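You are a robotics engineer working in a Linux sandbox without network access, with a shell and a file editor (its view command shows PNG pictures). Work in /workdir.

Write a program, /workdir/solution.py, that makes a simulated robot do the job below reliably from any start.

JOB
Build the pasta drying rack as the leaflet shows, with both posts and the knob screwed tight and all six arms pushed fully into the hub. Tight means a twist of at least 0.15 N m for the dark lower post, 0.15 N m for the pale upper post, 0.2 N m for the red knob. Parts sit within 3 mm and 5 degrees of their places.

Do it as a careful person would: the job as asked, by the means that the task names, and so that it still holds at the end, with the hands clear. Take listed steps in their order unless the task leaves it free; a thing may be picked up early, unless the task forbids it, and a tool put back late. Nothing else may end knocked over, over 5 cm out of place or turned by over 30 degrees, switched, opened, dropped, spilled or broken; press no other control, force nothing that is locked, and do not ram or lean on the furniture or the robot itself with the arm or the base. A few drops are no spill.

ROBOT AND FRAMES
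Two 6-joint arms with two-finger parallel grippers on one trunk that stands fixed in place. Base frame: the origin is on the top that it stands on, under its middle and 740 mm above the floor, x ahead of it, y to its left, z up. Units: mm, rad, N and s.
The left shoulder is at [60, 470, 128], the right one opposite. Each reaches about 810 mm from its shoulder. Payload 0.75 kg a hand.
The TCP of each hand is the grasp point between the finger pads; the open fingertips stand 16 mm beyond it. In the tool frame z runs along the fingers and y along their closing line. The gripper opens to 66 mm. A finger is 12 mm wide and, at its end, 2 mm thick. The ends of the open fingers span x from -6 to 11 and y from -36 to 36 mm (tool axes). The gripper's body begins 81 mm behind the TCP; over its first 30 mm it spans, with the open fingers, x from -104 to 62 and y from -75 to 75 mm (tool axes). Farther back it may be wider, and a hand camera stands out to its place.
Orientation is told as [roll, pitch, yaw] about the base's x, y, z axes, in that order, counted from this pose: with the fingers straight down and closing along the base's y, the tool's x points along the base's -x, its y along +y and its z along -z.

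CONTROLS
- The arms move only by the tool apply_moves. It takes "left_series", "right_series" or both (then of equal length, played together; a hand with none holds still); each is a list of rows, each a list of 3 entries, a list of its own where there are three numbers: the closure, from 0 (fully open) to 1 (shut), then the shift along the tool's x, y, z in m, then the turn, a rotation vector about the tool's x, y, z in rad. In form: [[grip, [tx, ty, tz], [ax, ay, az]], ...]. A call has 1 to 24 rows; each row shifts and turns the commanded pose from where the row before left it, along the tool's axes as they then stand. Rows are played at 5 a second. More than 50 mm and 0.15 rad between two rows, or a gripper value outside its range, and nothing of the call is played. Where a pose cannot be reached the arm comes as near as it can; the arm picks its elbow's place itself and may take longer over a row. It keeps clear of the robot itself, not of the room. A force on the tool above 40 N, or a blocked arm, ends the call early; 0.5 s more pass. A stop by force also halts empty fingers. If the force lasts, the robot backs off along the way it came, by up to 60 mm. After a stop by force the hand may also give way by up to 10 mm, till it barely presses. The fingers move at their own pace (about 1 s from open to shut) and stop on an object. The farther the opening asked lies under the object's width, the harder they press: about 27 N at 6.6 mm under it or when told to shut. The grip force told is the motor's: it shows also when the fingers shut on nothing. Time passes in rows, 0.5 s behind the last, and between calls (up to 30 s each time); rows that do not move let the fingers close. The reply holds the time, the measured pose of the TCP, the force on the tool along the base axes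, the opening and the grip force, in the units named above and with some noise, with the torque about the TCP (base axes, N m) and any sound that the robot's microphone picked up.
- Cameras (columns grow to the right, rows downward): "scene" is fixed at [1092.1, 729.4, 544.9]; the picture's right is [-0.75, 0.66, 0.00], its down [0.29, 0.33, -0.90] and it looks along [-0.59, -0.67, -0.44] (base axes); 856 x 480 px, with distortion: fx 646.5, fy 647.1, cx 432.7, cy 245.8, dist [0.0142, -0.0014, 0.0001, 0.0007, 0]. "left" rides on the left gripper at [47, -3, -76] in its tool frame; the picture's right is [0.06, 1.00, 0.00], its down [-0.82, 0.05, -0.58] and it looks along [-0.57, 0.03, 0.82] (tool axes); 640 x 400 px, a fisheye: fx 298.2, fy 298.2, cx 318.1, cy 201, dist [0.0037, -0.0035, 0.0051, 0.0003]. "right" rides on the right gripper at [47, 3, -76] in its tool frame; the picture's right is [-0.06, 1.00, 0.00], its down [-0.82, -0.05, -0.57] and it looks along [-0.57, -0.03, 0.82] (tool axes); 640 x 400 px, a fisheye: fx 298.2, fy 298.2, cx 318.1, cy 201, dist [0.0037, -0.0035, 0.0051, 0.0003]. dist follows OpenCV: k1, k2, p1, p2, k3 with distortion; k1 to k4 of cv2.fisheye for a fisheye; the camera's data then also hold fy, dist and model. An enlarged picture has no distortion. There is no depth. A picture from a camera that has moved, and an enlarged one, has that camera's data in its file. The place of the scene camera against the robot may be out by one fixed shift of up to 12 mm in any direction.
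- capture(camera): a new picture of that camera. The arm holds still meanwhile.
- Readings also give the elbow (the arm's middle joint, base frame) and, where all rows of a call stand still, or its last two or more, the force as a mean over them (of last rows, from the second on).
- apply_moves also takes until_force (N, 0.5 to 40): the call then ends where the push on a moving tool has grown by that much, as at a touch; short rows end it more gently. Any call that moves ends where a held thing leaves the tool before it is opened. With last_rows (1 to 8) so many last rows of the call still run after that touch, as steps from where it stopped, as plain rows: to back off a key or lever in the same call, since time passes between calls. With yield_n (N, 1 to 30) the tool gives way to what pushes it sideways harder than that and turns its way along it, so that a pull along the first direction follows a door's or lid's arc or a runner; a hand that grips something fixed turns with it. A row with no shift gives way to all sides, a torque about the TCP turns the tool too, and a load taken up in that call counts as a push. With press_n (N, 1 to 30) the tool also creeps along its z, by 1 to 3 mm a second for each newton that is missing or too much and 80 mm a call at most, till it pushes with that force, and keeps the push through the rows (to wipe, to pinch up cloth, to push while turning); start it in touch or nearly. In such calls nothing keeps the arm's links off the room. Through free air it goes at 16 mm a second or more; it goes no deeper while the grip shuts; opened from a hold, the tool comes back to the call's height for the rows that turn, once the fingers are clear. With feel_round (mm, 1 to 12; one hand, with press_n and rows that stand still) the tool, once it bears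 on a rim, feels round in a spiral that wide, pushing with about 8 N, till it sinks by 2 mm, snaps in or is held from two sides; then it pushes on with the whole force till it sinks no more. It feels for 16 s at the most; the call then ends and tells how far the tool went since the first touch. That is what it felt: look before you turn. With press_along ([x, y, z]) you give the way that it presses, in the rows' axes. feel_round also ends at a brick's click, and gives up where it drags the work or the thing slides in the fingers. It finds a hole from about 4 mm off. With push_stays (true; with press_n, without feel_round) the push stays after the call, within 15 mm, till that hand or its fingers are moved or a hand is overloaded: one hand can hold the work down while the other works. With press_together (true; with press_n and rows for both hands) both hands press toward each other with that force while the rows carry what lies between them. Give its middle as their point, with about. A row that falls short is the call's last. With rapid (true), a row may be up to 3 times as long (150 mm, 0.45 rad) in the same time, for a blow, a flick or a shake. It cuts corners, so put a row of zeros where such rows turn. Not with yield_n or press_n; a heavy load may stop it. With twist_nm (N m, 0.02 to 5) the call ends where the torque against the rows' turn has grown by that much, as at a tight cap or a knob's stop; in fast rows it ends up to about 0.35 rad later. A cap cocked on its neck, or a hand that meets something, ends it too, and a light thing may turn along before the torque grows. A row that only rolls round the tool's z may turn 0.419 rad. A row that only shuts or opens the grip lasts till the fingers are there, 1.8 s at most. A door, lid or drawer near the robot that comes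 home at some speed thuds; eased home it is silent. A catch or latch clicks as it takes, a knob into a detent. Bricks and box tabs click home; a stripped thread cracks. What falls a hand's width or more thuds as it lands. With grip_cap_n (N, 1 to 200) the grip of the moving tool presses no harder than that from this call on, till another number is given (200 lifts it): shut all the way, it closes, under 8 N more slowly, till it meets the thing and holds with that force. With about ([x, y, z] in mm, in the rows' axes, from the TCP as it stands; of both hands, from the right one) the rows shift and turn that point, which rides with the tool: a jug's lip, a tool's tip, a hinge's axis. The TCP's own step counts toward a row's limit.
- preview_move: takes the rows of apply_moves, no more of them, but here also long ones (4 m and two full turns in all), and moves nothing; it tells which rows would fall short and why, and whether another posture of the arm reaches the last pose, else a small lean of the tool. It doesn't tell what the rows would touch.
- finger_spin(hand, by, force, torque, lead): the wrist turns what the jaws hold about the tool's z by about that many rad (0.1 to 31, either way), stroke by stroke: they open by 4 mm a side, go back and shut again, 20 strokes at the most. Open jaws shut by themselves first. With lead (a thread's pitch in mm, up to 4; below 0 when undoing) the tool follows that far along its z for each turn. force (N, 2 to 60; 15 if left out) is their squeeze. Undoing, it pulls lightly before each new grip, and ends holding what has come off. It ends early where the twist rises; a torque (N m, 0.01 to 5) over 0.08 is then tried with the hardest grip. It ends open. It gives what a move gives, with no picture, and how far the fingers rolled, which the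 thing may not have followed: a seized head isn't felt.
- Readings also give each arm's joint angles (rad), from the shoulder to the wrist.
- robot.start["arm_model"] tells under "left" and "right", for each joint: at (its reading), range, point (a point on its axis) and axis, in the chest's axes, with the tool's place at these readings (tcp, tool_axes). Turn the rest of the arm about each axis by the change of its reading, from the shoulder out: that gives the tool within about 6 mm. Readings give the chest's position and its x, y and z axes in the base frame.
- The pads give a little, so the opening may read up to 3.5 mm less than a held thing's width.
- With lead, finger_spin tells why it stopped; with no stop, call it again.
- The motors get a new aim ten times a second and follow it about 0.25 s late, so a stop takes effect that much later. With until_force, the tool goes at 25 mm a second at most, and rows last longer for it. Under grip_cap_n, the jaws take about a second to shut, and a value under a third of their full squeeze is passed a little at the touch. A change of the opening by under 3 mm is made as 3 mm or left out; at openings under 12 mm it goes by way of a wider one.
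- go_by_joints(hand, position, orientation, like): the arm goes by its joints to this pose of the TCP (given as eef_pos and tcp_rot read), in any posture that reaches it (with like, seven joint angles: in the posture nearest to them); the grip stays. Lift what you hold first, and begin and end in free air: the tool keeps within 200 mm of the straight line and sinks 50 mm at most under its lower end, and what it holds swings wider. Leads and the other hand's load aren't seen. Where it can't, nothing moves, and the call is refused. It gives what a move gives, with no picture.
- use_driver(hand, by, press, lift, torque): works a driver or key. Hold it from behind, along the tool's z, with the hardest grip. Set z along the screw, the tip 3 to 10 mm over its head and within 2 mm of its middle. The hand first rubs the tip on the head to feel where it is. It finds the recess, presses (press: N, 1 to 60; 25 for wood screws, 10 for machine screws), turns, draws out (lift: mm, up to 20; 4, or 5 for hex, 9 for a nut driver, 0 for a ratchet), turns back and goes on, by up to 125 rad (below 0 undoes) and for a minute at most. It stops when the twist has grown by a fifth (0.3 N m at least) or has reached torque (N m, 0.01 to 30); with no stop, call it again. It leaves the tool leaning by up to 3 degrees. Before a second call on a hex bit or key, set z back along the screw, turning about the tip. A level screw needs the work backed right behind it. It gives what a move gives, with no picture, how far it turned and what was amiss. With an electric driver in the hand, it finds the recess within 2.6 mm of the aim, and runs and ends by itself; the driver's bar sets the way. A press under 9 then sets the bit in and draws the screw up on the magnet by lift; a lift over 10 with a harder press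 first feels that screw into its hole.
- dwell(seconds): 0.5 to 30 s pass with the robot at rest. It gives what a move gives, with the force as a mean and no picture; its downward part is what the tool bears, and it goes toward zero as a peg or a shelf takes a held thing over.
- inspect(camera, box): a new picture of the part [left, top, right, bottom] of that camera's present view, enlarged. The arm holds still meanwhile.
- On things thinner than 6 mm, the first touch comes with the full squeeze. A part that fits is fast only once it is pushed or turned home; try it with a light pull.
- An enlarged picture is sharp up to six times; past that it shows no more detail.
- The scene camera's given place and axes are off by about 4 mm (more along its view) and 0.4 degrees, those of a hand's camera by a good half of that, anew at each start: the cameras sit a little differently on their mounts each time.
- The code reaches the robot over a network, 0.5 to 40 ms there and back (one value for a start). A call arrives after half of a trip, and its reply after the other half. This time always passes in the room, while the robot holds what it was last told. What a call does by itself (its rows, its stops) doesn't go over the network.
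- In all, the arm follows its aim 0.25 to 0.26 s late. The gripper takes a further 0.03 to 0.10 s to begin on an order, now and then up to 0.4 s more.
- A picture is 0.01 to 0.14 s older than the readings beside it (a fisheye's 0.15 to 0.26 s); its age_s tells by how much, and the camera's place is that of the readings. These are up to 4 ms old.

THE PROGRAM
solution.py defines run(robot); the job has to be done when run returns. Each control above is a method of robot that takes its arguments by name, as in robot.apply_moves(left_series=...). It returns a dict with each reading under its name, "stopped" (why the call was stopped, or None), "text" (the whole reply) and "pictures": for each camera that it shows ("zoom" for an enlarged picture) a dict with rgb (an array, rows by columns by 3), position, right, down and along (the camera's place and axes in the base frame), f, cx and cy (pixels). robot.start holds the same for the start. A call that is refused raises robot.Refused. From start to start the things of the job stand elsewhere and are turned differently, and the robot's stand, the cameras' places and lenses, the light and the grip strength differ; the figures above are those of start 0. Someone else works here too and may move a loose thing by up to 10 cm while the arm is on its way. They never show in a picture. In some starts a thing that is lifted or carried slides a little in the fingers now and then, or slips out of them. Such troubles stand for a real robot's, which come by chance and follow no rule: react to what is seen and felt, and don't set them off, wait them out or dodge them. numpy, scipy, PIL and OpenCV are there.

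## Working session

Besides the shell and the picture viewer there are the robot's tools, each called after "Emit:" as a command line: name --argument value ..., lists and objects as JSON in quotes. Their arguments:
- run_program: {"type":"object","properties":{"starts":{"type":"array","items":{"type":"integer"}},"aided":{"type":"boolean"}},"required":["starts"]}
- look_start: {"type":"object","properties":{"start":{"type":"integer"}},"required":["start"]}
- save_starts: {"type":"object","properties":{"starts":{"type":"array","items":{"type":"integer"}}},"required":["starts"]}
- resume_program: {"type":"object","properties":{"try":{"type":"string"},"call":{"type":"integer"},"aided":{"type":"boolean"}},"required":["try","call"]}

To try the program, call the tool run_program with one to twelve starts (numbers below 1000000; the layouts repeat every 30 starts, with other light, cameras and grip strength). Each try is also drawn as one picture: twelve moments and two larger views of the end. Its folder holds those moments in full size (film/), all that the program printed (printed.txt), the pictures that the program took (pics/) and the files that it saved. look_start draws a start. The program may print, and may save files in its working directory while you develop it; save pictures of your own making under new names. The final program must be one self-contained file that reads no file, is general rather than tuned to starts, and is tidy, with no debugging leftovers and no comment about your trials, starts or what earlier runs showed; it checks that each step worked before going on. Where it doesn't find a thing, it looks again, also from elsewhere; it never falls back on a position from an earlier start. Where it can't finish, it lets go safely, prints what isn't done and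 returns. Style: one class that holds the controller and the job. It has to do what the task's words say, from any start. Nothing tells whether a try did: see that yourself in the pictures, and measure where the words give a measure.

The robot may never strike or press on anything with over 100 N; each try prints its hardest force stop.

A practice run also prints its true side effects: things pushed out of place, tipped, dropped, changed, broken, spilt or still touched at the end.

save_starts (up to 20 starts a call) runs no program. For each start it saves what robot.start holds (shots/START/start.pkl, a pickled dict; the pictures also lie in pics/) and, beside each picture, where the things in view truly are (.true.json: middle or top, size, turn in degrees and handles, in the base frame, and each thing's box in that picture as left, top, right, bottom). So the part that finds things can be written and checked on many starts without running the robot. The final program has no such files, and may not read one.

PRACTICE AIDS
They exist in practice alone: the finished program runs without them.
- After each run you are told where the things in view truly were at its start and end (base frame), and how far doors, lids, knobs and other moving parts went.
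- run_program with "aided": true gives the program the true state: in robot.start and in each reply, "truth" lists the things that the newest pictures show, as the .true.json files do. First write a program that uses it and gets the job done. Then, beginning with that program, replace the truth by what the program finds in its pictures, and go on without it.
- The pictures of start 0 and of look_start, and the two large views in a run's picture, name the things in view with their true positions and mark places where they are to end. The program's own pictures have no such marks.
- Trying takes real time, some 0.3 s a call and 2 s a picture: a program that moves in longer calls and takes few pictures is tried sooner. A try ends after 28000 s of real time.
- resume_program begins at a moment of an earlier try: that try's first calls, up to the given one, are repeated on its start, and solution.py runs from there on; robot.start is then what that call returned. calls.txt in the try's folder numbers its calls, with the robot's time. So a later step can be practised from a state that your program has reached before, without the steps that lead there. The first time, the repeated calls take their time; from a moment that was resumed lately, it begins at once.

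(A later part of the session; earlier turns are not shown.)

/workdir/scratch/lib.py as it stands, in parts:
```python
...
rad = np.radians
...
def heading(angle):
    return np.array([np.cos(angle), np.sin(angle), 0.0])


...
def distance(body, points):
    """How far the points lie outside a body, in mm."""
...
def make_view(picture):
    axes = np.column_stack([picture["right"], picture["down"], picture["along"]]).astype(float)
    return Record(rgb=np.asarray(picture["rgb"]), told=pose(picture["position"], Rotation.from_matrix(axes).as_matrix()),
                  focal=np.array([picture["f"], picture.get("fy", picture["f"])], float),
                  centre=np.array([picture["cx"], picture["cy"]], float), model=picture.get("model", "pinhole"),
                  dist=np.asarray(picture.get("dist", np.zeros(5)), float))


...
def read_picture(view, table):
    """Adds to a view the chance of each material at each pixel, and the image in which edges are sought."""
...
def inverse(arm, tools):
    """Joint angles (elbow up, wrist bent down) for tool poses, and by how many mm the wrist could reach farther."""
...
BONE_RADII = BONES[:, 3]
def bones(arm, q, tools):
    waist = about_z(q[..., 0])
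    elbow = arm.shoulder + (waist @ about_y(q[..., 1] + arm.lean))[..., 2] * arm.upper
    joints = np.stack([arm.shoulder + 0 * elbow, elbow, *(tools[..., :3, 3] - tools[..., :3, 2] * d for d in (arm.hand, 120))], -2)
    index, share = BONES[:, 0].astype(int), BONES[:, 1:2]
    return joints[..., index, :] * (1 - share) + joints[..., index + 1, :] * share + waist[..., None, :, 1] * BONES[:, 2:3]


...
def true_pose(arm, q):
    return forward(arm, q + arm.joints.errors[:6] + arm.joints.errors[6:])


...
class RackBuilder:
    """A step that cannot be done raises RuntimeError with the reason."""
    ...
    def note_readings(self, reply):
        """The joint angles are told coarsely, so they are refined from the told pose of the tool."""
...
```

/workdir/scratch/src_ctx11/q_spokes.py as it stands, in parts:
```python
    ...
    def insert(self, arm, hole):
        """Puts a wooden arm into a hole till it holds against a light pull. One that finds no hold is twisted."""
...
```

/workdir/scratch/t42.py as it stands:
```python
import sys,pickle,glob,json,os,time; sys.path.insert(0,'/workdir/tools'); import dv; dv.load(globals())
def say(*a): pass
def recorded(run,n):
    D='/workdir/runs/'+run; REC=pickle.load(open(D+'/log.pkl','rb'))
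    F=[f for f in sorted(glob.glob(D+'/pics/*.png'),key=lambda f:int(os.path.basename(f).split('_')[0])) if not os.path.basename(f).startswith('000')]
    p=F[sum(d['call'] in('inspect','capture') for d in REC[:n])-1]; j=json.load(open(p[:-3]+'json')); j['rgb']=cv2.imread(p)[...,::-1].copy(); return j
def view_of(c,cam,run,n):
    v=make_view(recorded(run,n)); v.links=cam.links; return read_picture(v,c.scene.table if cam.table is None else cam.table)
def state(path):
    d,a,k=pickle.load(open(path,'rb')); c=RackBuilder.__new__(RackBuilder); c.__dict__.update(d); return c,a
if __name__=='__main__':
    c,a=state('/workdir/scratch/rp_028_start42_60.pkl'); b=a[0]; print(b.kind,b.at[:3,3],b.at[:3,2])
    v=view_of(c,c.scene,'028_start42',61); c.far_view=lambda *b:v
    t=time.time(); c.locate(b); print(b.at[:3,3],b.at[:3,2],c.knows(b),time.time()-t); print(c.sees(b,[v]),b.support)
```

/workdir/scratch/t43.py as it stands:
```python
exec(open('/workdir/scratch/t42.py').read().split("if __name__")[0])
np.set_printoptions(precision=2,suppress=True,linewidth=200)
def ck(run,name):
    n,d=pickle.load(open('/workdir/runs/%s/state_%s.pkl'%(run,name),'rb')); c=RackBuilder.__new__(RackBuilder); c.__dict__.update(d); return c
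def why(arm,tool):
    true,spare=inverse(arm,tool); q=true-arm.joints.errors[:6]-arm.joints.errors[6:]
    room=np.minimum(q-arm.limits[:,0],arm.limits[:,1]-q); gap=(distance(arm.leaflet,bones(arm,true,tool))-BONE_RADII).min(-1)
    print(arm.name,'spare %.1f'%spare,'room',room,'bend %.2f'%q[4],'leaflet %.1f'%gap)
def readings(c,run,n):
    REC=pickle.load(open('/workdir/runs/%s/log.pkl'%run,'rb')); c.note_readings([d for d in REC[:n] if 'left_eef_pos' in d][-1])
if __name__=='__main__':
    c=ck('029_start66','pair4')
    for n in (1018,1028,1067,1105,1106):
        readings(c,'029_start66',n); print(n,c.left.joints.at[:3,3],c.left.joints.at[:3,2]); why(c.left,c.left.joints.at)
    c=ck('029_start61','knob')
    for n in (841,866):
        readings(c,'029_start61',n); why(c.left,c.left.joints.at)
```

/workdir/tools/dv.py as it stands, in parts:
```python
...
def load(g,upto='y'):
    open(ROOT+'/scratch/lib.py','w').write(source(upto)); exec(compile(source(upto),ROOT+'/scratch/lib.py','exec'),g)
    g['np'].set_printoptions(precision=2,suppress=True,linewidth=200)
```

```bash
cd /workdir; grep -v "  look" runs/029_start61/log.txt | awk '/PAIR /{p=1} p' | grep -v "^ \|push \[" | head -70 | cut -c1-230
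```

```text
[581] PAIR 5 98.98
[587] grasp arm ('left', np.float64(0.6), np.int64(12), np.float64(36.0), 70, array([-10.16,   0.  ,   5.79]), array([-0.34, -0.  , -0.94]))
[607] grasp arm ('right', np.float64(0.7), np.int64(12), np.float64(36.0), 110, array([-10.16,  -0.  ,   5.79]), array([-0.34,  0.  , -0.94]))
[636] try right 2 5.50 wiggle 0 roll 0 [-0.43  0.11  6.11] [412.5 -25.3 214.4]
[655] try left 5 5.50 wiggle 0 roll 0 [-0.11  0.14  4.81] [412.47 -25.95 214.62]
[665] squeezed [array([0.2, 0.2, 6.8]), array([-0.3,  0.3,  6.3])] [412.22 -26.22 214.54] rolls [0. 0.]
[674] left in hub [412.6 -26.3 214.6] yaw 98.6 depth [6.5 5.7] off80 [-0.4  0.2] [0.4 0.7] |F| [2, 9]
[704] pushed hub [414.2 -27.  214.6] yaw 97.7 depth [18.4 17.8] off80 [-0.7 -0.6] [ 1.7 -0.5] |F| [5, 7]
[704] CHECKPOINT pair2 704
[704] None
[720] straighten hub [416.3 -29.9 214.4] yaw 44.7 depth [18.3 18.3] off80 [-4.1  0.8] [-3.6 -1.2] |F| [12, 9]
[724] straighten hub [416.  -30.3 214.6] yaw 45.0 depth [18.4 18.4] off80 [-1.7 -0.9] [-3.3 -0.8] |F| [13, 14]
[728] straighten hub [415.8 -30.3 214.7] yaw 45.5 depth [18.4 18.4] off80 [-1.  -1.2] [-2.8 -0.8] |F| [4, 14]
[732] straighten hub [415.5 -30.  214.8] yaw 45.7 depth [18.5 18.4] off80 [-0.7 -1. ] [-2.  -0.7] |F| [22, 9]
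[736] straighten hub [415.2 -29.9 214.8] yaw 46.0 depth [18.5 18.4] off80 [-0.5 -0.9] [-1.6 -0.5] |F| [21, 9]
[740] straighten hub [415.  -29.7 214.8] yaw 46.3 depth [18.5 18.4] off80 [-0.5 -0.7] [-1.1 -0.6] |F| [19, 18]
[748] let go hub [414.9 -29.1 214.3] yaw 46.2 depth [18.4 18.4] off80 [ 0.3 -0.5] [-0.4 -0.5] |F| [12, 8]
[753] PAIR DONE 0 hub ([417.0, -35.0, 232.0], 166.0, 0) | az46 r81.3 lat0.7 z227 yaw1 t11 | az-134 r82.0 lat-0.0 z227 yaw0 t12 low []
[753] PAIR 0 106.16
[759] grasp arm ('left', np.float64(0.7), np.int64(12), np.float64(36.0), 70, array([-10.16,  -0.  ,   5.79]), array([-0.34,  0.  , -0.94]))
[779] grasp arm ('right', np.float64(1.2), np.int64(12), np.float64(36.0), 110, array([-10.16,  -0.  ,   5.79]), array([-0.33, -0.13, -0.93]))
[810] try right 3 5.50 wiggle 0 roll 0 [-0.41  0.72  2.05] [413.96 -26.54 213.95]
[813] try right 3 5.50 wiggle 0.90 roll 0 [0.14 0.79 4.52] [413.76 -26.59 213.93]
[831] try left 0 5.50 wiggle 0 roll 0 [-0.27 -0.58  5.45] [414.75 -28.27 214.33]
[841] squeezed [array([-1. , -3.6,  5.7]), array([0.2, 0.5, 5. ])] [414.87 -28.11 214.28] rolls [0. 0.]
[846] try left 0 -7.00 wiggle 0.00 roll 0 [  1.1   -1.35 -12.25] [411.41 -22.82 214.42]
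[866] TROUBLE fit_pair the left arm cannot reach its goal File "solution.py", line 2429, in fit_pair
RuntimeError: the left arm cannot reach its goal

[884] TROUBLE fit_pair the hub or the wooden arm before it is not seen Traceback (most recent call last):
RuntimeError: the hub or the wooden arm before it is not seen

[903]   STOP stopped in row 4 (left hand): the force on the tool passed its limit at 47 N (the readings are from after the stop); the commanded pose is now the measured one
[916] grasp arm ('left', np.float64(1.2), np.int64(12), np.float64(36.0), 110, array([-10.16,   0.  ,   5.79]), array([-0.33, -0.  , -0.94]))
[923] sought arm True [438.22 451.33  22.66]
[923] grasp arm ('left', np.float64(1.5), np.int64(12), np.float64(36.0), 70, array([-10.16,  -0.  ,   5.79]), array([-0.37,  0.  , -0.93]))
[929] grasp arm ('left', np.float64(1.4), np.int64(12), np.float64(36.0), 70, array([-10.16,   0.  ,   5.79]), array([-0.38, -0.  , -0.93]))
[935] grasp arm ('left', np.float64(1.4), np.int64(12), np.float64(36.0), 110, array([-10.16,  -0.  ,   5.79]), array([-0.38,  0.  , -0.93]))
[944] sought arm True [438.76 451.31  22.  ]
[944] grasp arm ('left', np.float64(1.4), np.int64(12), np.float64(36.0), 70, array([-10.16,  -0.  ,   5.79]), array([-0.37,  0.  , -0.93]))
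[950] grasp arm ('left', np.float64(2.0), np.int64(12), np.float64(36.0), 70, array([-10.16,  -0.  ,  18.29]), array([-0.34,  0.  , -0.94]))
[997] try left 0 5.50 wiggle 0 roll 0 [-0.28  0.53  5.18] [415.48 -28.07 213.74]
[1007] squeezed [array([-0.2,  0.5,  7. ]), array([0.3, 0.3, 4.8])] [415.25 -28.09 213.8 ] rolls [0. 0.]
[1010] try right 3 -1.18 wiggle 0.00 roll 0 [0.23 0.45 4.54] [415.26 -28.41 213.77]
[1013] try right 3 -3.18 wiggle 0.00 roll 0 [0.1  0.28 4.34] [414.74 -28.71 213.83]
[1016] try right 3 -5.18 wiggle 0.00 roll 0 [0.07 0.3  4.12] [414.2  -29.3  214.01]
[1026] squeezed [array([-0.4,  0.4,  8. ]), array([0. , 0.4, 4.4])] [416.37 -28.09 213.82] rolls [0. 0.]
[1035] left in hub [416.7 -28.3 213.9] yaw 105.0 depth [7.  5.9] off80 [0.8 1. ] [0.5 1.5] |F| [5, 1]
[1067] pushed hub [419.4 -28.7 213.9] yaw 102.6 depth [18.6 11.4] off80 [-0.7 -0.8] [ 2.6 -0.2] |F| [4, 9]
[1072] left in hub [419.6 -29.1 213.9] yaw 102.6 depth [18.5 11.7] off80 [-0.7 -0.7] [ 2.6 -0.3] |F| [3, 11]
[1094] pushed hub [421.8 -29.5 214. ] yaw 100.9 depth [18.5 13. ] off80 [-0.1 -0.7] [ 2.1 -3.2] |F| [9, 4]
[1099] left in hub [421.8 -29.6 214. ] yaw 100.9 depth [18.5 13.4] off80 [-0.1 -0.7] [ 2.1 -3.2] |F| [9, 15]
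[1127] pushed hub [423.1 -29.8 214. ] yaw 99.9 depth [18.5 17.9] off80 [-0.6 -1.7] [ 2.3 -1.9] |F| [3, 9]
[1127] CHECKPOINT pair4 1127
[1127] None
[1143] straighten hub [425.5 -33.3 213.8] yaw 44.5 depth [18.4 18.3] off80 [-3.3 -0.2] [-3.7 -2.5] |F| [18, 7]
[1147] straighten hub [425.2 -33.5 214.1] yaw 45.1 depth [18.4 18.4] off80 [-2.8 -0.7] [-3.2 -1.7] |F| [14, 4]
[1151] straighten hub [424.9 -32.9 214.3] yaw 45.9 depth [18.5 18.4] off80 [-2.4 -1.4] [-3.  -1.2] |F| [7, 12]
[1155] straighten hub [424.3 -32.2 214.5] yaw 46.7 depth [18.5 18.4] off80 [-2.3 -1.5] [-2.9 -0.8] |F| [24, 9]
[1159] straighten hub [423.6 -31.4 214.6] yaw 47.6 depth [18.5 18.4] off80 [-1.9 -1.1] [-2.6 -0.3] |F| [16, 14]
[1163] straighten hub [423.6 -31.1 214.7] yaw 48.1 depth [18.5 18.4] off80 [-1.2 -0.7] [-2.6 -0.4] |F| [7, 15]
[1171] let go hub [423.7 -30.5 214.1] yaw 47.8 depth [18.4 18.3] off80 [-0.2 -0.1] [1.6 2.6] |F| [13, 6]
[1171] TROUBLE straighten a wooden arm does not stand straight Traceback (most recent call last):
RuntimeError: a wooden arm does not stand straight

[1191] straighten hub [424.1 -30.7 214. ] yaw 47.9 depth [18.4 18.3] off80 [ 0.2 -0.3] [1.5 2.6] |F| [7, 1]
[1195] straighten hub [424.1 -31.  214. ] yaw 47.7 depth [18.4 18.3] off80 [ 0.3 -0. ] [1.2 0.3] |F| [5, 6]
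[1199] straighten hub [424.2 -31.2 214. ] yaw 47.6 depth [18.4 18.3] off80 [0.5 0.1] [ 0.8 -0.6] |F| [3, 4]
[1203] straighten hub [424.3 -31.2 213.9] yaw 47.7 depth [18.4 18.4] off80 [0.4 0.2] [ 0.6 -0.5] |F| [2, 5]
[1207] straighten hub [424.4 -31.1 213.9] yaw 47.6 depth [18.4 18.3] off80 [0.5 0.3] [ 0.6 -0.4] |F| [2, 5]
```

```bash
cd /workdir; (time python3 tools/replay.py 029_start66 1100 squeeze 0 pair4 '
c.persist(c.straighten,False,tries=3); c.call("capture",camera="scene"); c.call("capture",camera="scene"); c.left.hole,c.right.hole=(c.left.hole+1)%6,(c.right.hole+1)%6
_lh=RackBuilder.look_at_hub
def lh(s,arms,*a):
    r=_lh(s,arms,*a)
    if s.left.load: h=s.left.load.links[-1].at; print(POS[0],[x.name for x in arms],"x",h[:3,0],"z",h[:3,2],"p",h[:3,3],"tool z",s.left.joints.at[:3,2],"goal",s.tool_for(s.left,10)[:3,2],"hubz",s.hub.at[:3,2],flush=True)
    return r
RackBuilder.look_at_hub=lh
c.add_pair(True)') 2>&1 | tail -35 | cut -c1-220
```

```text
991 ['right'] x [-0.33  0.25 -0.91] z [ 0.94 -0.   -0.34] p [-9.37  0.03 11.65] tool z [ 0.17 -0.02 -0.99] goal [ 0.31 -0.27 -0.91] hubz [-0.  0.  1.]
995 ['left'] x [-0.32  0.26 -0.91] z [ 0.94 -0.01 -0.34] p [-8.81  0.11 11.56] tool z [ 0.31 -0.27 -0.91] goal [ 0.31 -0.27 -0.91] hubz [-0.  0.  1.]
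1005 ['left'] x [-0.32  0.26 -0.91] z [ 0.94 -0.01 -0.34] p [-8.87  0.1  11.47] tool z [ 0.31 -0.27 -0.91] goal [ 0.31 -0.27 -0.91] hubz [-0.  0.  1.]
1015 ['left'] x [-0.32  0.26 -0.91] z [ 0.94 -0.01 -0.34] p [-8.84  0.1  12.51] tool z [ 0.31 -0.28 -0.91] goal [ 0.31 -0.27 -0.91] hubz [-0.  0.  1.]
1018 ['left'] x [-0.34  0.26 -0.91] z [ 0.94 -0.01 -0.35] p [-8.65  0.06 10.67] tool z [ 0.31 -0.27 -0.91] goal [ 0.31 -0.29 -0.9 ] hubz [-0.  0.  1.]
1028 ['left', 'right'] x [-0.3   0.26 -0.92] z [ 0.95  0.   -0.31] p [-8.97 -0.07 10.96] tool z [ 0.32 -0.28 -0.9 ] goal [ 0.31 -0.24 -0.92] hubz [ 0.   -0.01  1.  ]
1031 ['right'] x [-0.3   0.26 -0.92] z [ 0.95  0.   -0.31] p [-8.99 -0.07 10.97] tool z [ 0.32 -0.28 -0.9 ] goal [ 0.31 -0.24 -0.92] hubz [ 0.   -0.01  1.  ]
1044 ['right'] x [-0.3   0.26 -0.92] z [ 0.95  0.   -0.31] p [-8.99 -0.07 10.97] tool z [ 0.31 -0.23 -0.92] goal [ 0.31 -0.24 -0.92] hubz [ 0.   -0.01  1.  ]
Traceback (most recent call last):
  File "/workdir/tools/replay.py", line 35, in <module>
    RackBuilder.build_stand=lambda s:None; RackBuilder.__init__=lambda s,r:s.__dict__.update(c.__dict__); exec(sys.argv[6])
                                                                                                          ~~~~^^^^^^^^^^^^^
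  File "<string>", line 9, in <module>
  File "/workdir/runs/029_start66/solution.py", line 2506, in add_pair
    self.persist(self.fit_pair, tries=5)
    ~~~~~~~~~~~~^^^^^^^^^^^^^^^^^^^^^^^^
  File "/workdir/runs/029_start66/solution.py", line 2537, in persist
    self.withdraw(attempt % 2 == 0)
    ~~~~~~~~~~~~~^^^^^^^^^^^^^^^^^^
  File "/workdir/runs/029_start66/solution.py", line 2528, in withdraw
    self.park_both()
    ~~~~~~~~~~~~~~^^
  File "/workdir/runs/029_start66/solution.py", line 1393, in park_both
    self.park(arm)
    ~~~~~~~~~^^^^^
  File "/workdir/runs/029_start66/solution.py", line 1389, in park
    self.travel(arm, self.home(arm))
    ~~~~~~~~~~~^^^^^^^^^^^^^^^^^^^^^
  File "/workdir/runs/029_start66/solution.py", line 1381, in travel
    raise RuntimeError(f"the {arm.name} arm was stopped on its way")
RuntimeError: the left arm was stopped on its way

real	0m28.094s
user	0m49.108s
sys	0m0.311s
```

View /workdir/runs/029_start66/look_1081.jpg

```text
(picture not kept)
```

```bash
cd /workdir; cat > scratch/t44.py <<'E'
exec(open('/workdir/scratch/t43.py').read().split("if __name__")[0])
c=ck('029_start66','pair4'); REC=pickle.load(open('/workdir/runs/029_start66/log.pkl','rb')); way=heading(rad(103.3))
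for d in REC[1015:1107]:
    if 'left_eef_pos' in d and 'left_series' in d['kw']:
        c.note_readings(d); a=c.left; aim=true_pose(a,d['aim'][0]-d['lead'][0])
        print(d['n'],'pitch %.1f'%np.degrees(np.arcsin(-a.joints.at[:3,2]@way)),'aim pitch %.1f'%np.degrees(np.arcsin(-aim[:3,2]@way)),a.joints.at[:3,3],aim[:3,3],d['left_ft_force'],d['left_torque'])
E
python3 scratch/t44.py
```

```text
Traceback (most recent call last):
  File "/workdir/scratch/t44.py", line 1, in <module>
    exec(open('/workdir/scratch/t43.py').read().split("if __name__")[0])
    ~~~~^^^^^^^^^^^^^^^^^^^^^^^^^^^^^^^^^^^^^^^^^^^^^^^^^^^^^^^^^^^^^^^^
  File "<string>", line 1
    exec(open('/workdir/scratch/t42.py').read().split("
                                                      ^
SyntaxError: unterminated string literal (detected at line 1)
```

```bash
cd /workdir; cat > tools/off.py <<'E'
import sys,pickle,glob,json,os,time; sys.path.insert(0,'/workdir/tools'); import dv; dv.load(globals())
np.set_printoptions(precision=2,suppress=True,linewidth=200)
def say(*a): pass
_L={}
def rec(run):
    if run not in _L: _L[run]=pickle.load(open('/workdir/runs/%s/log.pkl'%run,'rb'))
    return _L[run]
def recorded(run,n):
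    D='/workdir/runs/'+run; REC=rec(run)
    F=[f for f in sorted(glob.glob(D+'/pics/*.png'),key=lambda f:int(os.path.basename(f).split('_')[0])) if not os.path.basename(f).startswith('000')]
    p=F[sum(d['call'] in('inspect','capture') for d in REC[:n])-1]; j=json.load(open(p[:-3]+'json')); j['rgb']=cv2.imread(p)[...,::-1].copy(); return j
def view_of(c,cam,run,n):
    v=make_view(recorded(run,n)); v.links=cam.links; return read_picture(v,c.scene.table if cam.table is None else cam.table)
def state(path):
    d,a,k=pickle.load(open(path,'rb')); c=RackBuilder.__new__(RackBuilder); c.__dict__.update(d); return c,a
def ck(run,name):
    n,d=pickle.load(open('/workdir/runs/%s/state_%s.pkl'%(run,name),'rb')); c=RackBuilder.__new__(RackBuilder); c.__dict__.update(d); return c
def why(arm,tool):
    true,spare=inverse(arm,tool); q=true-arm.joints.errors[:6]-arm.joints.errors[6:]
    room=np.minimum(q-arm.limits[:,0],arm.limits[:,1]-q); gap=(distance(arm.leaflet,bones(arm,true,tool))-BONE_RADII).min(-1)
    print(arm.name,'spare %.1f'%spare,'room',room,'bend %.2f'%q[4],'leaflet %.1f'%gap)
def readings(c,run,n): c.note_readings([d for d in rec(run)[:n] if 'left_eef_pos' in d][-1])
E
sed -i '1s#.*#exec(open("/workdir/tools/off.py").read())#' scratch/t44.py; python3 scratch/t44.py
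```

```text
1016 pitch 19.5 aim pitch 19.4 [379.64  12.53 236.87] [380.95  10.9  232.92] [-8.0, 14.4, -9.6] [-0.15, -0.07, -0.01]
1019 pitch 20.4 aim pitch 20.6 [382.09   9.41 228.77] [378.95   6.38 227.9 ] [5.7, -6.6, 6.5] [0.28, 0.07, 0.1]
1020 pitch 20.5 aim pitch 21.0 [382.06   8.48 231.99] [378.63   0.38 228.06] [-10.2, 22.3, -11.5] [-0.14, -0.08, 0.01]
1021 pitch 20.4 aim pitch 21.3 [382.82   7.91 232.27] [378.08  -2.19 228.2 ] [-10.8, 23.0, -7.0] [0.11, -0.15, 0.03]
1022 pitch 20.4 aim pitch 21.3 [383.11   7.98 232.44] [378.23  -2.89 228.18] [-9.3, 22.2, -5.7] [0.04, -0.13, 0.03]
1023 pitch 20.3 aim pitch 20.8 [383.52   8.29 232.62] [379.7    0.48 227.85] [-1.8, 9.0, 2.2] [0.17, 0.18, -0.06]
1024 pitch 20.4 aim pitch 20.2 [383.51   8.17 232.66] [381.1    4.07 227.54] [-5.2, 12.5, -4.1] [-0.24, -0.05, -0.06]
1025 pitch 20.3 aim pitch 20.4 [383.49   8.39 232.3 ] [383.51   8.17 232.66] [4.4, -6.7, 6.5] [0.21, 0.09, -0.06]
1033 pitch 17.8 aim pitch 17.3 [381.94   7.48 236.66] [380.03   2.04 228.52] [-10.2, 20.7, -5.8] [-0.29, -0.1, -0.08]
1034 pitch 17.5 aim pitch 17.7 [382.53   7.48 236.59] [379.11  -1.4  228.51] [-12.9, 25.7, -6.4] [-0.21, -0.09, -0.05]
1035 pitch 17.4 aim pitch 18.0 [382.72   7.14 236.77] [378.38  -3.24 228.53] [-11.3, 27.1, -7.1] [-0.23, -0.1, -0.12]
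1036 pitch 17.4 aim pitch 18.0 [382.93   6.76 236.73] [378.46  -3.6  228.51] [-7.0, 17.3, -0.2] [0.25, 0.11, 0.03]
1037 pitch 17.4 aim pitch 17.5 [383.05   6.6  236.39] [380.05  -0.59 228.46] [-8.6, 18.1, -4.1] [-0.14, -0.27, -0.08]
1038 pitch 17.1 aim pitch 16.9 [382.65   7.44 236.15] [381.58   2.64 228.43] [-11.0, 19.3, -6.9] [-0.17, -0.21, 0.0]
1039 pitch 17.0 aim pitch 17.1 [382.7    7.51 234.  ] [382.65   7.44 236.15] [6.9, -12.3, 8.3] [0.27, 0.05, 0.02]
1058 pitch 16.6 aim pitch 16.0 [381.74   6.47 236.52] [380.21   1.46 227.68] [-4.8, 12.7, -1.0] [-0.08, -0.05, 0.01]
1059 pitch 16.3 aim pitch 16.4 [382.27   6.42 236.67] [379.35  -2.29 227.67] [-9.5, 21.8, -3.5] [-0.21, -0.09, -0.08]
1060 pitch 16.3 aim pitch 16.7 [383.24   5.84 235.49] [378.62  -4.15 227.68] [-2.4, 10.2, 4.9] [0.26, 0.06, 0.01]
1061 pitch 16.2 aim pitch 16.7 [383.17   5.93 235.17] [378.78  -4.91 227.65] [-5.1, 14.5, 2.2] [0.11, -0.01, -0.02]
1062 pitch 16.1 aim pitch 16.2 [383.28   5.9  234.14] [380.28  -1.4  227.62] [-2.4, 10.4, 1.1] [-0.22, -0.05, -0.12]
1063 pitch 16.0 aim pitch 15.6 [383.09   6.07 233.7 ] [381.79   1.96 227.6 ] [4.5, -4.2, 8.4] [0.04, 0.0, 0.02]
1064 pitch 15.8 aim pitch 16.0 [383.43   6.07 230.91] [383.09   6.07 233.7 ] [8.3, -12.5, 8.0] [0.15, 0.19, 0.01]
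1072 pitch 13.3 aim pitch 12.7 [381.61   5.9  235.62] [380.22  -0.63 226.99] [-9.0, 19.9, -5.8] [-0.34, -0.11, -0.06]
1073 pitch 13.1 aim pitch 13.1 [382.35   5.   232.34] [379.01  -2.79 226.88] [4.9, -2.2, 9.7] [0.24, 0.21, 0.04]
1074 pitch 12.8 aim pitch 13.4 [382.5    5.01 232.67] [378.48  -5.5  226.75] [-9.9, 23.6, -6.2] [-0.05, 0.03, -0.06]
1075 pitch 12.9 aim pitch 13.4 [382.62   4.9  232.82] [378.48  -5.52 226.75] [-9.8, 22.4, -4.3] [-0.12, 0.01, -0.09]
1076 pitch 12.9 aim pitch 12.9 [382.62   4.9  232.82] [380.02  -2.25 226.92] [-7.3, 18.0, -4.9] [-0.22, -0.15, -0.02]
1077 pitch 12.8 aim pitch 12.3 [382.37   5.04 232.63] [381.5    1.16 227.11] [-1.9, 5.9, 0.0] [-0.19, -0.15, 0.0]
1078 pitch 12.4 aim pitch 12.8 [383.09   5.28 227.34] [382.37   5.04 232.63] [0.5, -0.5, -3.9] [-0.1, -0.25, 0.07]
```

```bash
cd /workdir; sed -n '/^\[831\] try/,/^\[846\] try/p' runs/029_start61/log.txt | cut -c1-250; python3 -c "
import cv2,numpy as np
ims=[cv2.imread('runs/029_start61/look_%04d.jpg'%n) for n in (831,841,846)]
w=max(i.shape[1] for i in ims); ims=[np.pad(i,((0,0),(0,w-i.shape[1]),(0,0))) for i in ims]
cv2.imwrite('scratch/v.jpg',cv2.resize(np.vstack(ims),None,fx=.8,fy=.8))"
```

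```text
[831] try left 0 5.50 wiggle 0 roll 0 [-0.27 -0.58  5.45] [414.75 -28.27 214.33]
[841]   look 1.0s pale+[[32/43]/[0/0]/[63/63]] hub+[[202/207]/[143/156]/[145/147]] knob+[[69/87]/[85/108]/[11/30]] arm+[[78/96]/[0/0]/[4/4]] arm+[[0/0]/[92/97]/[109/112]] tool 0.3 0.4
[841]   look 0.0s  tool 0.1 0.0
[841] squeezed [array([-1. , -3.6,  5.7]), array([0.2, 0.5, 5. ])] [414.87 -28.11 214.28] rolls [0. 0.]
[844]   look 1.0s pale+[[42/47]/[40/40]] hub+[[187/218]/[63/128]] knob+[[66/88]/[14/56]] arm-[[20/71]/[5/10]] tool 0.9 0.1
[846]   look 0.6s pale+[[54/77]/[43/43]] hub+[[178/203]/[57/125]] knob+[[72/84]/[10/47]] arm+[[41/58]/[5/33]] tool 0.3 0.0
[846]   look 0.0s  tool 0.1 0.0
[846] try left 0 -7.00 wiggle 0.00 roll 0 [  1.1   -1.35 -12.25] [411.41 -22.82 214.42]
```

View /workdir/scratch/v.jpg

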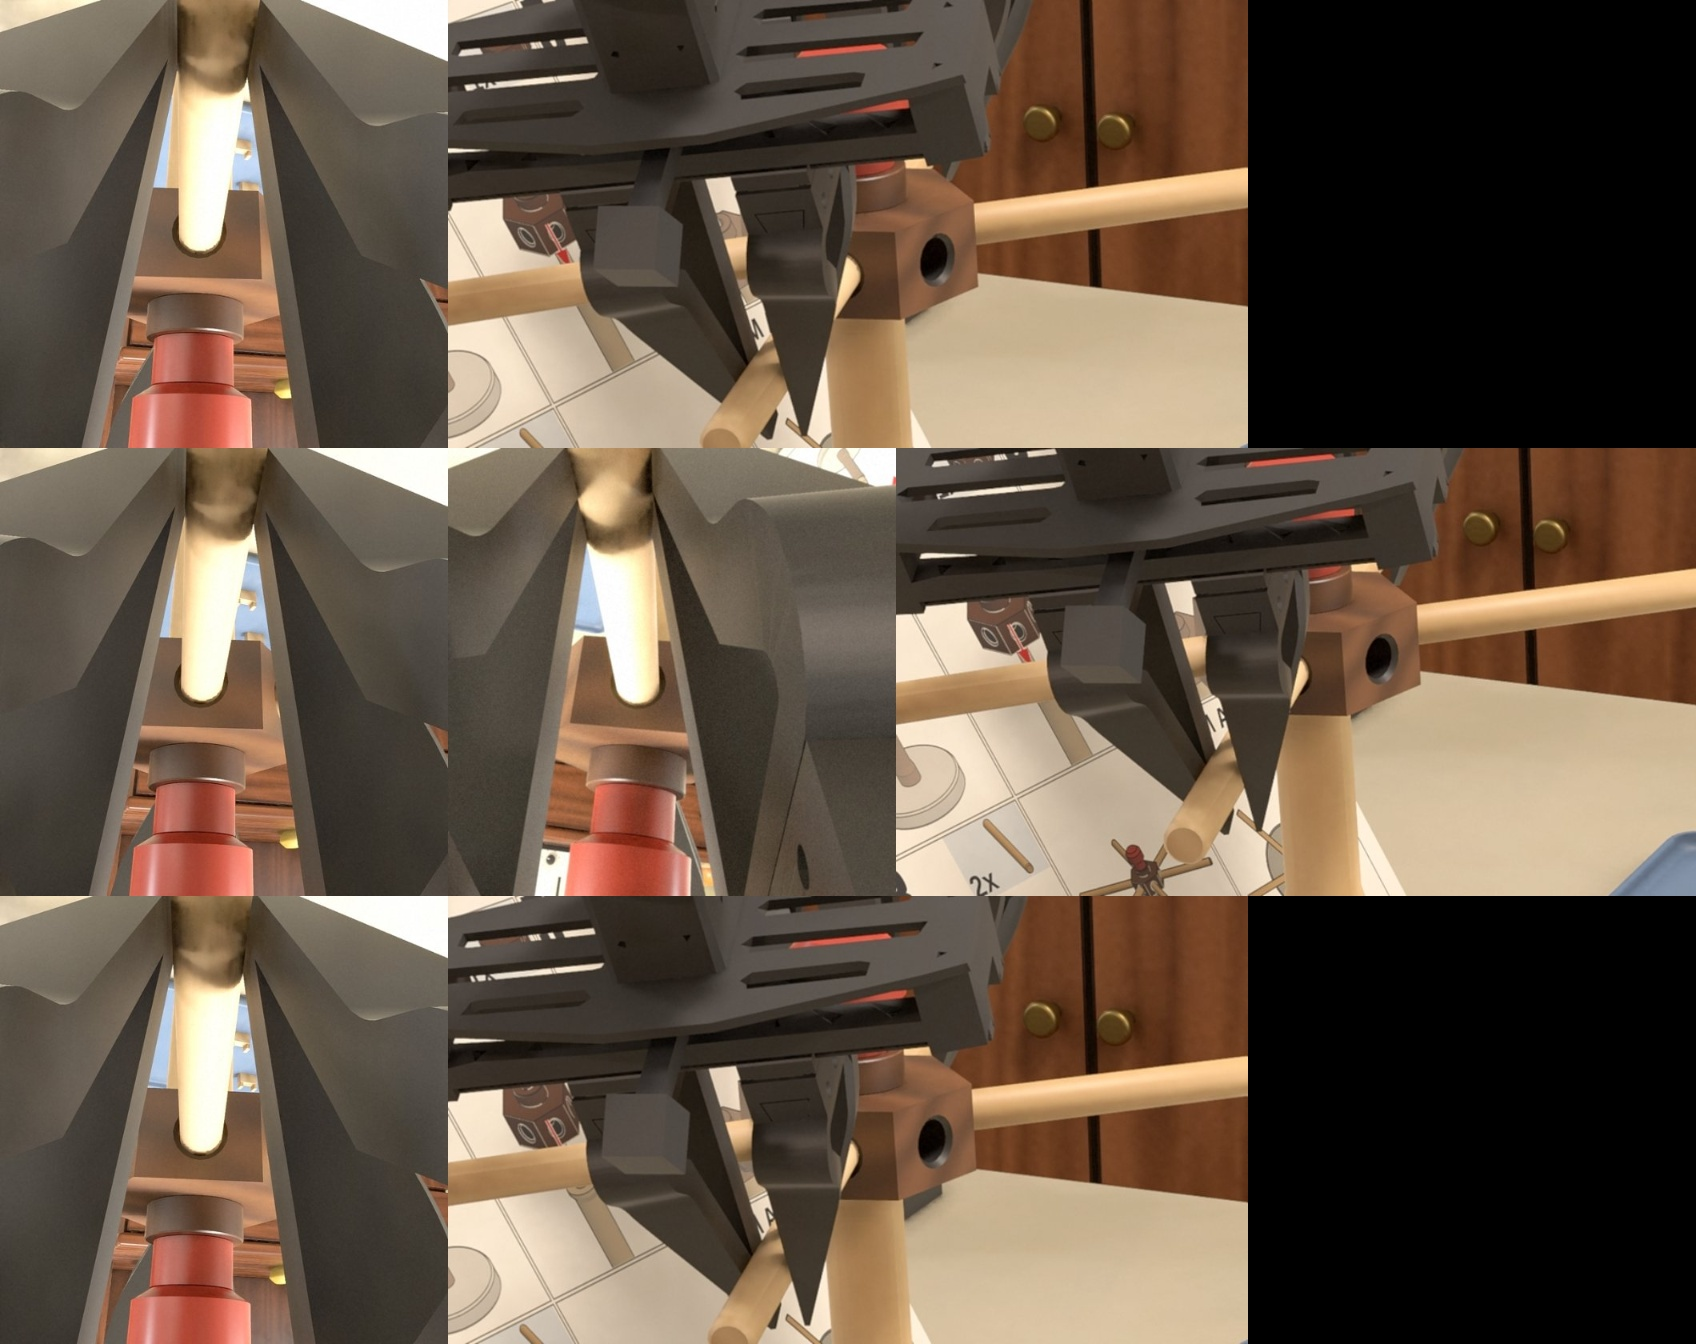

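```bash
cd /workdir; grep -v "  look" runs/029_start61/log.txt | awk '/PAIR DONE 1/{p=1} p' | grep -v "^ \|push \[\|^Runtime\|^$" | head -40 | cut -c1-250; grep "^\[13[34][0-9]\].*look" runs/029_start61/log.txt | cut -c1-200
```

```text
[1218] PAIR DONE 1 hub ([425.0, -37.0, 232.0], 108.0, 0) | az-12 r81.8 lat0.0 z225 yaw0 t11 | az168 r81.8 lat0.0 z226 yaw-1 t12 | az48 r82.1 lat-0.1 z228 yaw0 t179 | az-131 r82.2 lat1.4 z227 yaw0 t12 low []
[1218] PAIR 1 107.73
[1224] grasp arm ('left', np.float64(1.3), np.int64(12), np.float64(36.0), 70, array([-10.16,   0.  ,   5.79]), array([-0.34,  0.13, -0.93]))
[1241] grasp arm ('right', np.float64(1.6), np.int64(12), np.float64(24.0), 110, array([-10.16,  -0.  ,   5.79]), array([-0.32, -0.26, -0.91]))
[1281] try right 4 5.50 wiggle 0 roll 0 [-0.47  0.1   4.84] [423.32 -29.16 213.59]
[1304] try left 1 5.50 wiggle 0 roll 0 [0.28 0.45 4.98] [423.9  -30.31 214.05]
[1314] squeezed [array([0. , 0.3, 9.6]), array([-0.3,  0.1,  5.3])] [423.7  -30.5  214.07] rolls [0. 0.]
[1317] try right 4 -0.72 wiggle 0.00 roll 0 [-0.31  0.11  4.93] [423.75 -30.67 214.04]
[1320] try right 4 -2.72 wiggle 0.00 roll 0 [-0.45 -0.1   4.35] [423.86 -30.54 214.05]
[1323] try right 4 -4.72 wiggle 0.00 roll 0 [-0.43 -0.08  3.94] [423.78 -30.34 214.01]
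[1333] squeezed [array([-0.2,  0.8, 11.6]), array([-0.4, -0. ,  4. ])] [424.06 -30.48 214.12] rolls [0. 0.]
[1345] TROUBLE fit_pair the hub or a wooden arm at it is not seen where it should be Traceback (most recent call last):
[1383] squeezed [array([ 0.8,  3. , 18.2]), array([-0.2, -0.3,  5.5])] [424.4  -30.88 214.02] rolls [0. 0.]
[1386] try left 1 12.22 wiggle 0.00 roll 0 [ 1.17  3.96 18.41] [422.53 -27.62 214.42]
[1404] try left 1 5.50 wiggle 0 roll 0 [-0.18  0.92  3.37] [424.64 -31.06 214.04]
[1414] squeezed [array([-0.2,  0.2,  9.2]), array([-0.2, -0.3,  5.2])] [424.99 -30.93 214.16] rolls [0. 0.]
[1417] try right 4 -0.75 wiggle 0.00 roll 0 [-0.34 -0.66  4.55] [424.89 -31.01 214.12]
[1420] try right 4 -2.75 wiggle 0.00 roll 0 [-0.23 -0.34  4.76] [424.83 -31.09 214.18]
[1423] try right 4 -4.75 wiggle 0.00 roll 0 [-0.36  0.03  5.18] [424.79 -31.28 214.22]
[1433] squeezed [array([-0.2,  0.4, 11.4]), array([-0.3,  0.2,  5.5])] [425.55 -31.43 214.24] rolls [0. 0.]
[1445] TROUBLE fit_pair the hub or a wooden arm at it is not seen where it should be Traceback (most recent call last):
[1483] squeezed [array([-0. ,  0.6, 18. ]), array([-0.2,  0.7,  7.1])] [426.23 -31.33 213.94] rolls [0. 0.]
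[1486] try left 1 12.02 wiggle 0.00 roll 0 [ 0.    0.27 11.08] [426.23 -31.41 213.96]
[1497] squeezed [array([-0.2, -0.3, 18.4]), array([-0. ,  0.2,  7.3])] [426.29 -31.48 214.13] rolls [-27.   0.]
[1500] try left 1 12.39 wiggle 0.00 roll -27 [ 0.01 -0.49 12.13] [426.44 -31.39 214.13]
[1503] try left 1 15 wiggle 0.00 roll -27 [-0.03 -0.43 13.15] [426.32 -31.51 214.09]
[1522] squeezed [array([ 0.2,  0.5, 20.6]), array([-0.1,  0. ,  6.5])] [426.23 -31.08 214.05] rolls [0. 0.]
[1525] try left 1 14.64 wiggle 0.00 roll 0 [ 0.03  0.46 14.01] [426.04 -30.78 213.96]
[1536] squeezed [array([ 0.4,  0.3, 11.5]), array([0.5, 0.5, 7.5])] [426.17 -31.61 214.21] rolls [-27.   0.]
[1548] TROUBLE fit_pair the hub or a wooden arm at it is not seen where it should be 
[1585] squeezed [array([ 0.3,  0.4, 10.4]), array([0.2, 0.5, 6.1])] [426.34 -31.09 213.75] rolls [0. 0.]
[1597] TROUBLE fit_pair the hub or a wooden arm at it is not seen where it should be 
[1633] squeezed [array([ 0. ,  0.6, 12. ]), array([0.2, 0.7, 7.3])] [426.34 -31.33 213.63] rolls [0. 0.]
[1645] TROUBLE fit_pair the hub or a wooden arm at it is not seen where it should be 
[1645] TROUBLE add_pair the hub or a wooden arm at it is not seen where it should be Traceback (most recent call last):
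[1684] squeezed [array([-0.1,  0.3, 12.9]), array([0.4, 0.4, 6.8])] [426.19 -31.02 213.68] rolls [0. 0.]
[1687] try left 1 6.88 wiggle 0.00 roll 0 [ 0.16  1.16 12.9 ] [424.96 -28.91 213.87]
[1690] try left 1 4.88 wiggle 0.00 roll 0 [ 0.28  1.27 12.61] [423.13 -26.24 214.49]
[1700] squeezed [array([-0.2,  0.4, 13.8]), array([0.3, 0.2, 5.9])] [426.17 -31.29 213.9 ] rolls [0. 0.]
[1712] TROUBLE fit_pair the hub or a wooden arm at it is not seen where it should be Traceback (most recent call last):
[1333]   look 0.8s pale+[[0/0]/[0/0]/[54/57]] hub+[[140/141]/[141/156]/[152/157]] knob+[[88/103]/[112/132]/[16/20]] arm+[[83/87]/[0/0]/[15/19]] arm+[[0/0]/[100/107]/[103/111]] tool 0.2 0.2
[1333]   look 0.0s  tool 0.0 0.0
[1342]   look 0.5s pale+[[80/81]/[68/73]/[41/42]][-0.2 -0.4 -0.1] hub+[[300/307]/[241/258]/[87/107]][-0.3 -0.1 -0.1] knob+[[53/60]/[79/91]/[25/65]][-0.2 -0.  -0.1] tool 0.5 0.8
[1342]   look 0.3s arm+[[177/199]/[0/0]/[28/101]][-0.1  0.2 -0.1] arm+[[0/0]/[187/187]/[29/29]][ 0.3 -0.6  0.1] tool 0.3 0.3
[1345]   look 0.5s pale+[[81/83]/[67/73]/[39/40]][ 0.1 -0.1 -0.1] hub+[[306/314]/[249/262]/[88/109]][ 0.  -0.  -0.1] knob+[[54/62]/[90/97]/[27/67]][ 0.1  0.  -0.1] tool 0.2 0.3
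[1345]   look 0.3s arm+[[178/195]/[0/0]/[29/101]][-0.1 -0.1 -0.1] arm+[[0/0]/[189/190]/[31/31]][ 0.3 -0.9  0.2] tool 0.3 0.3
```

View /workdir/runs/029_start61/look_1345.jpg

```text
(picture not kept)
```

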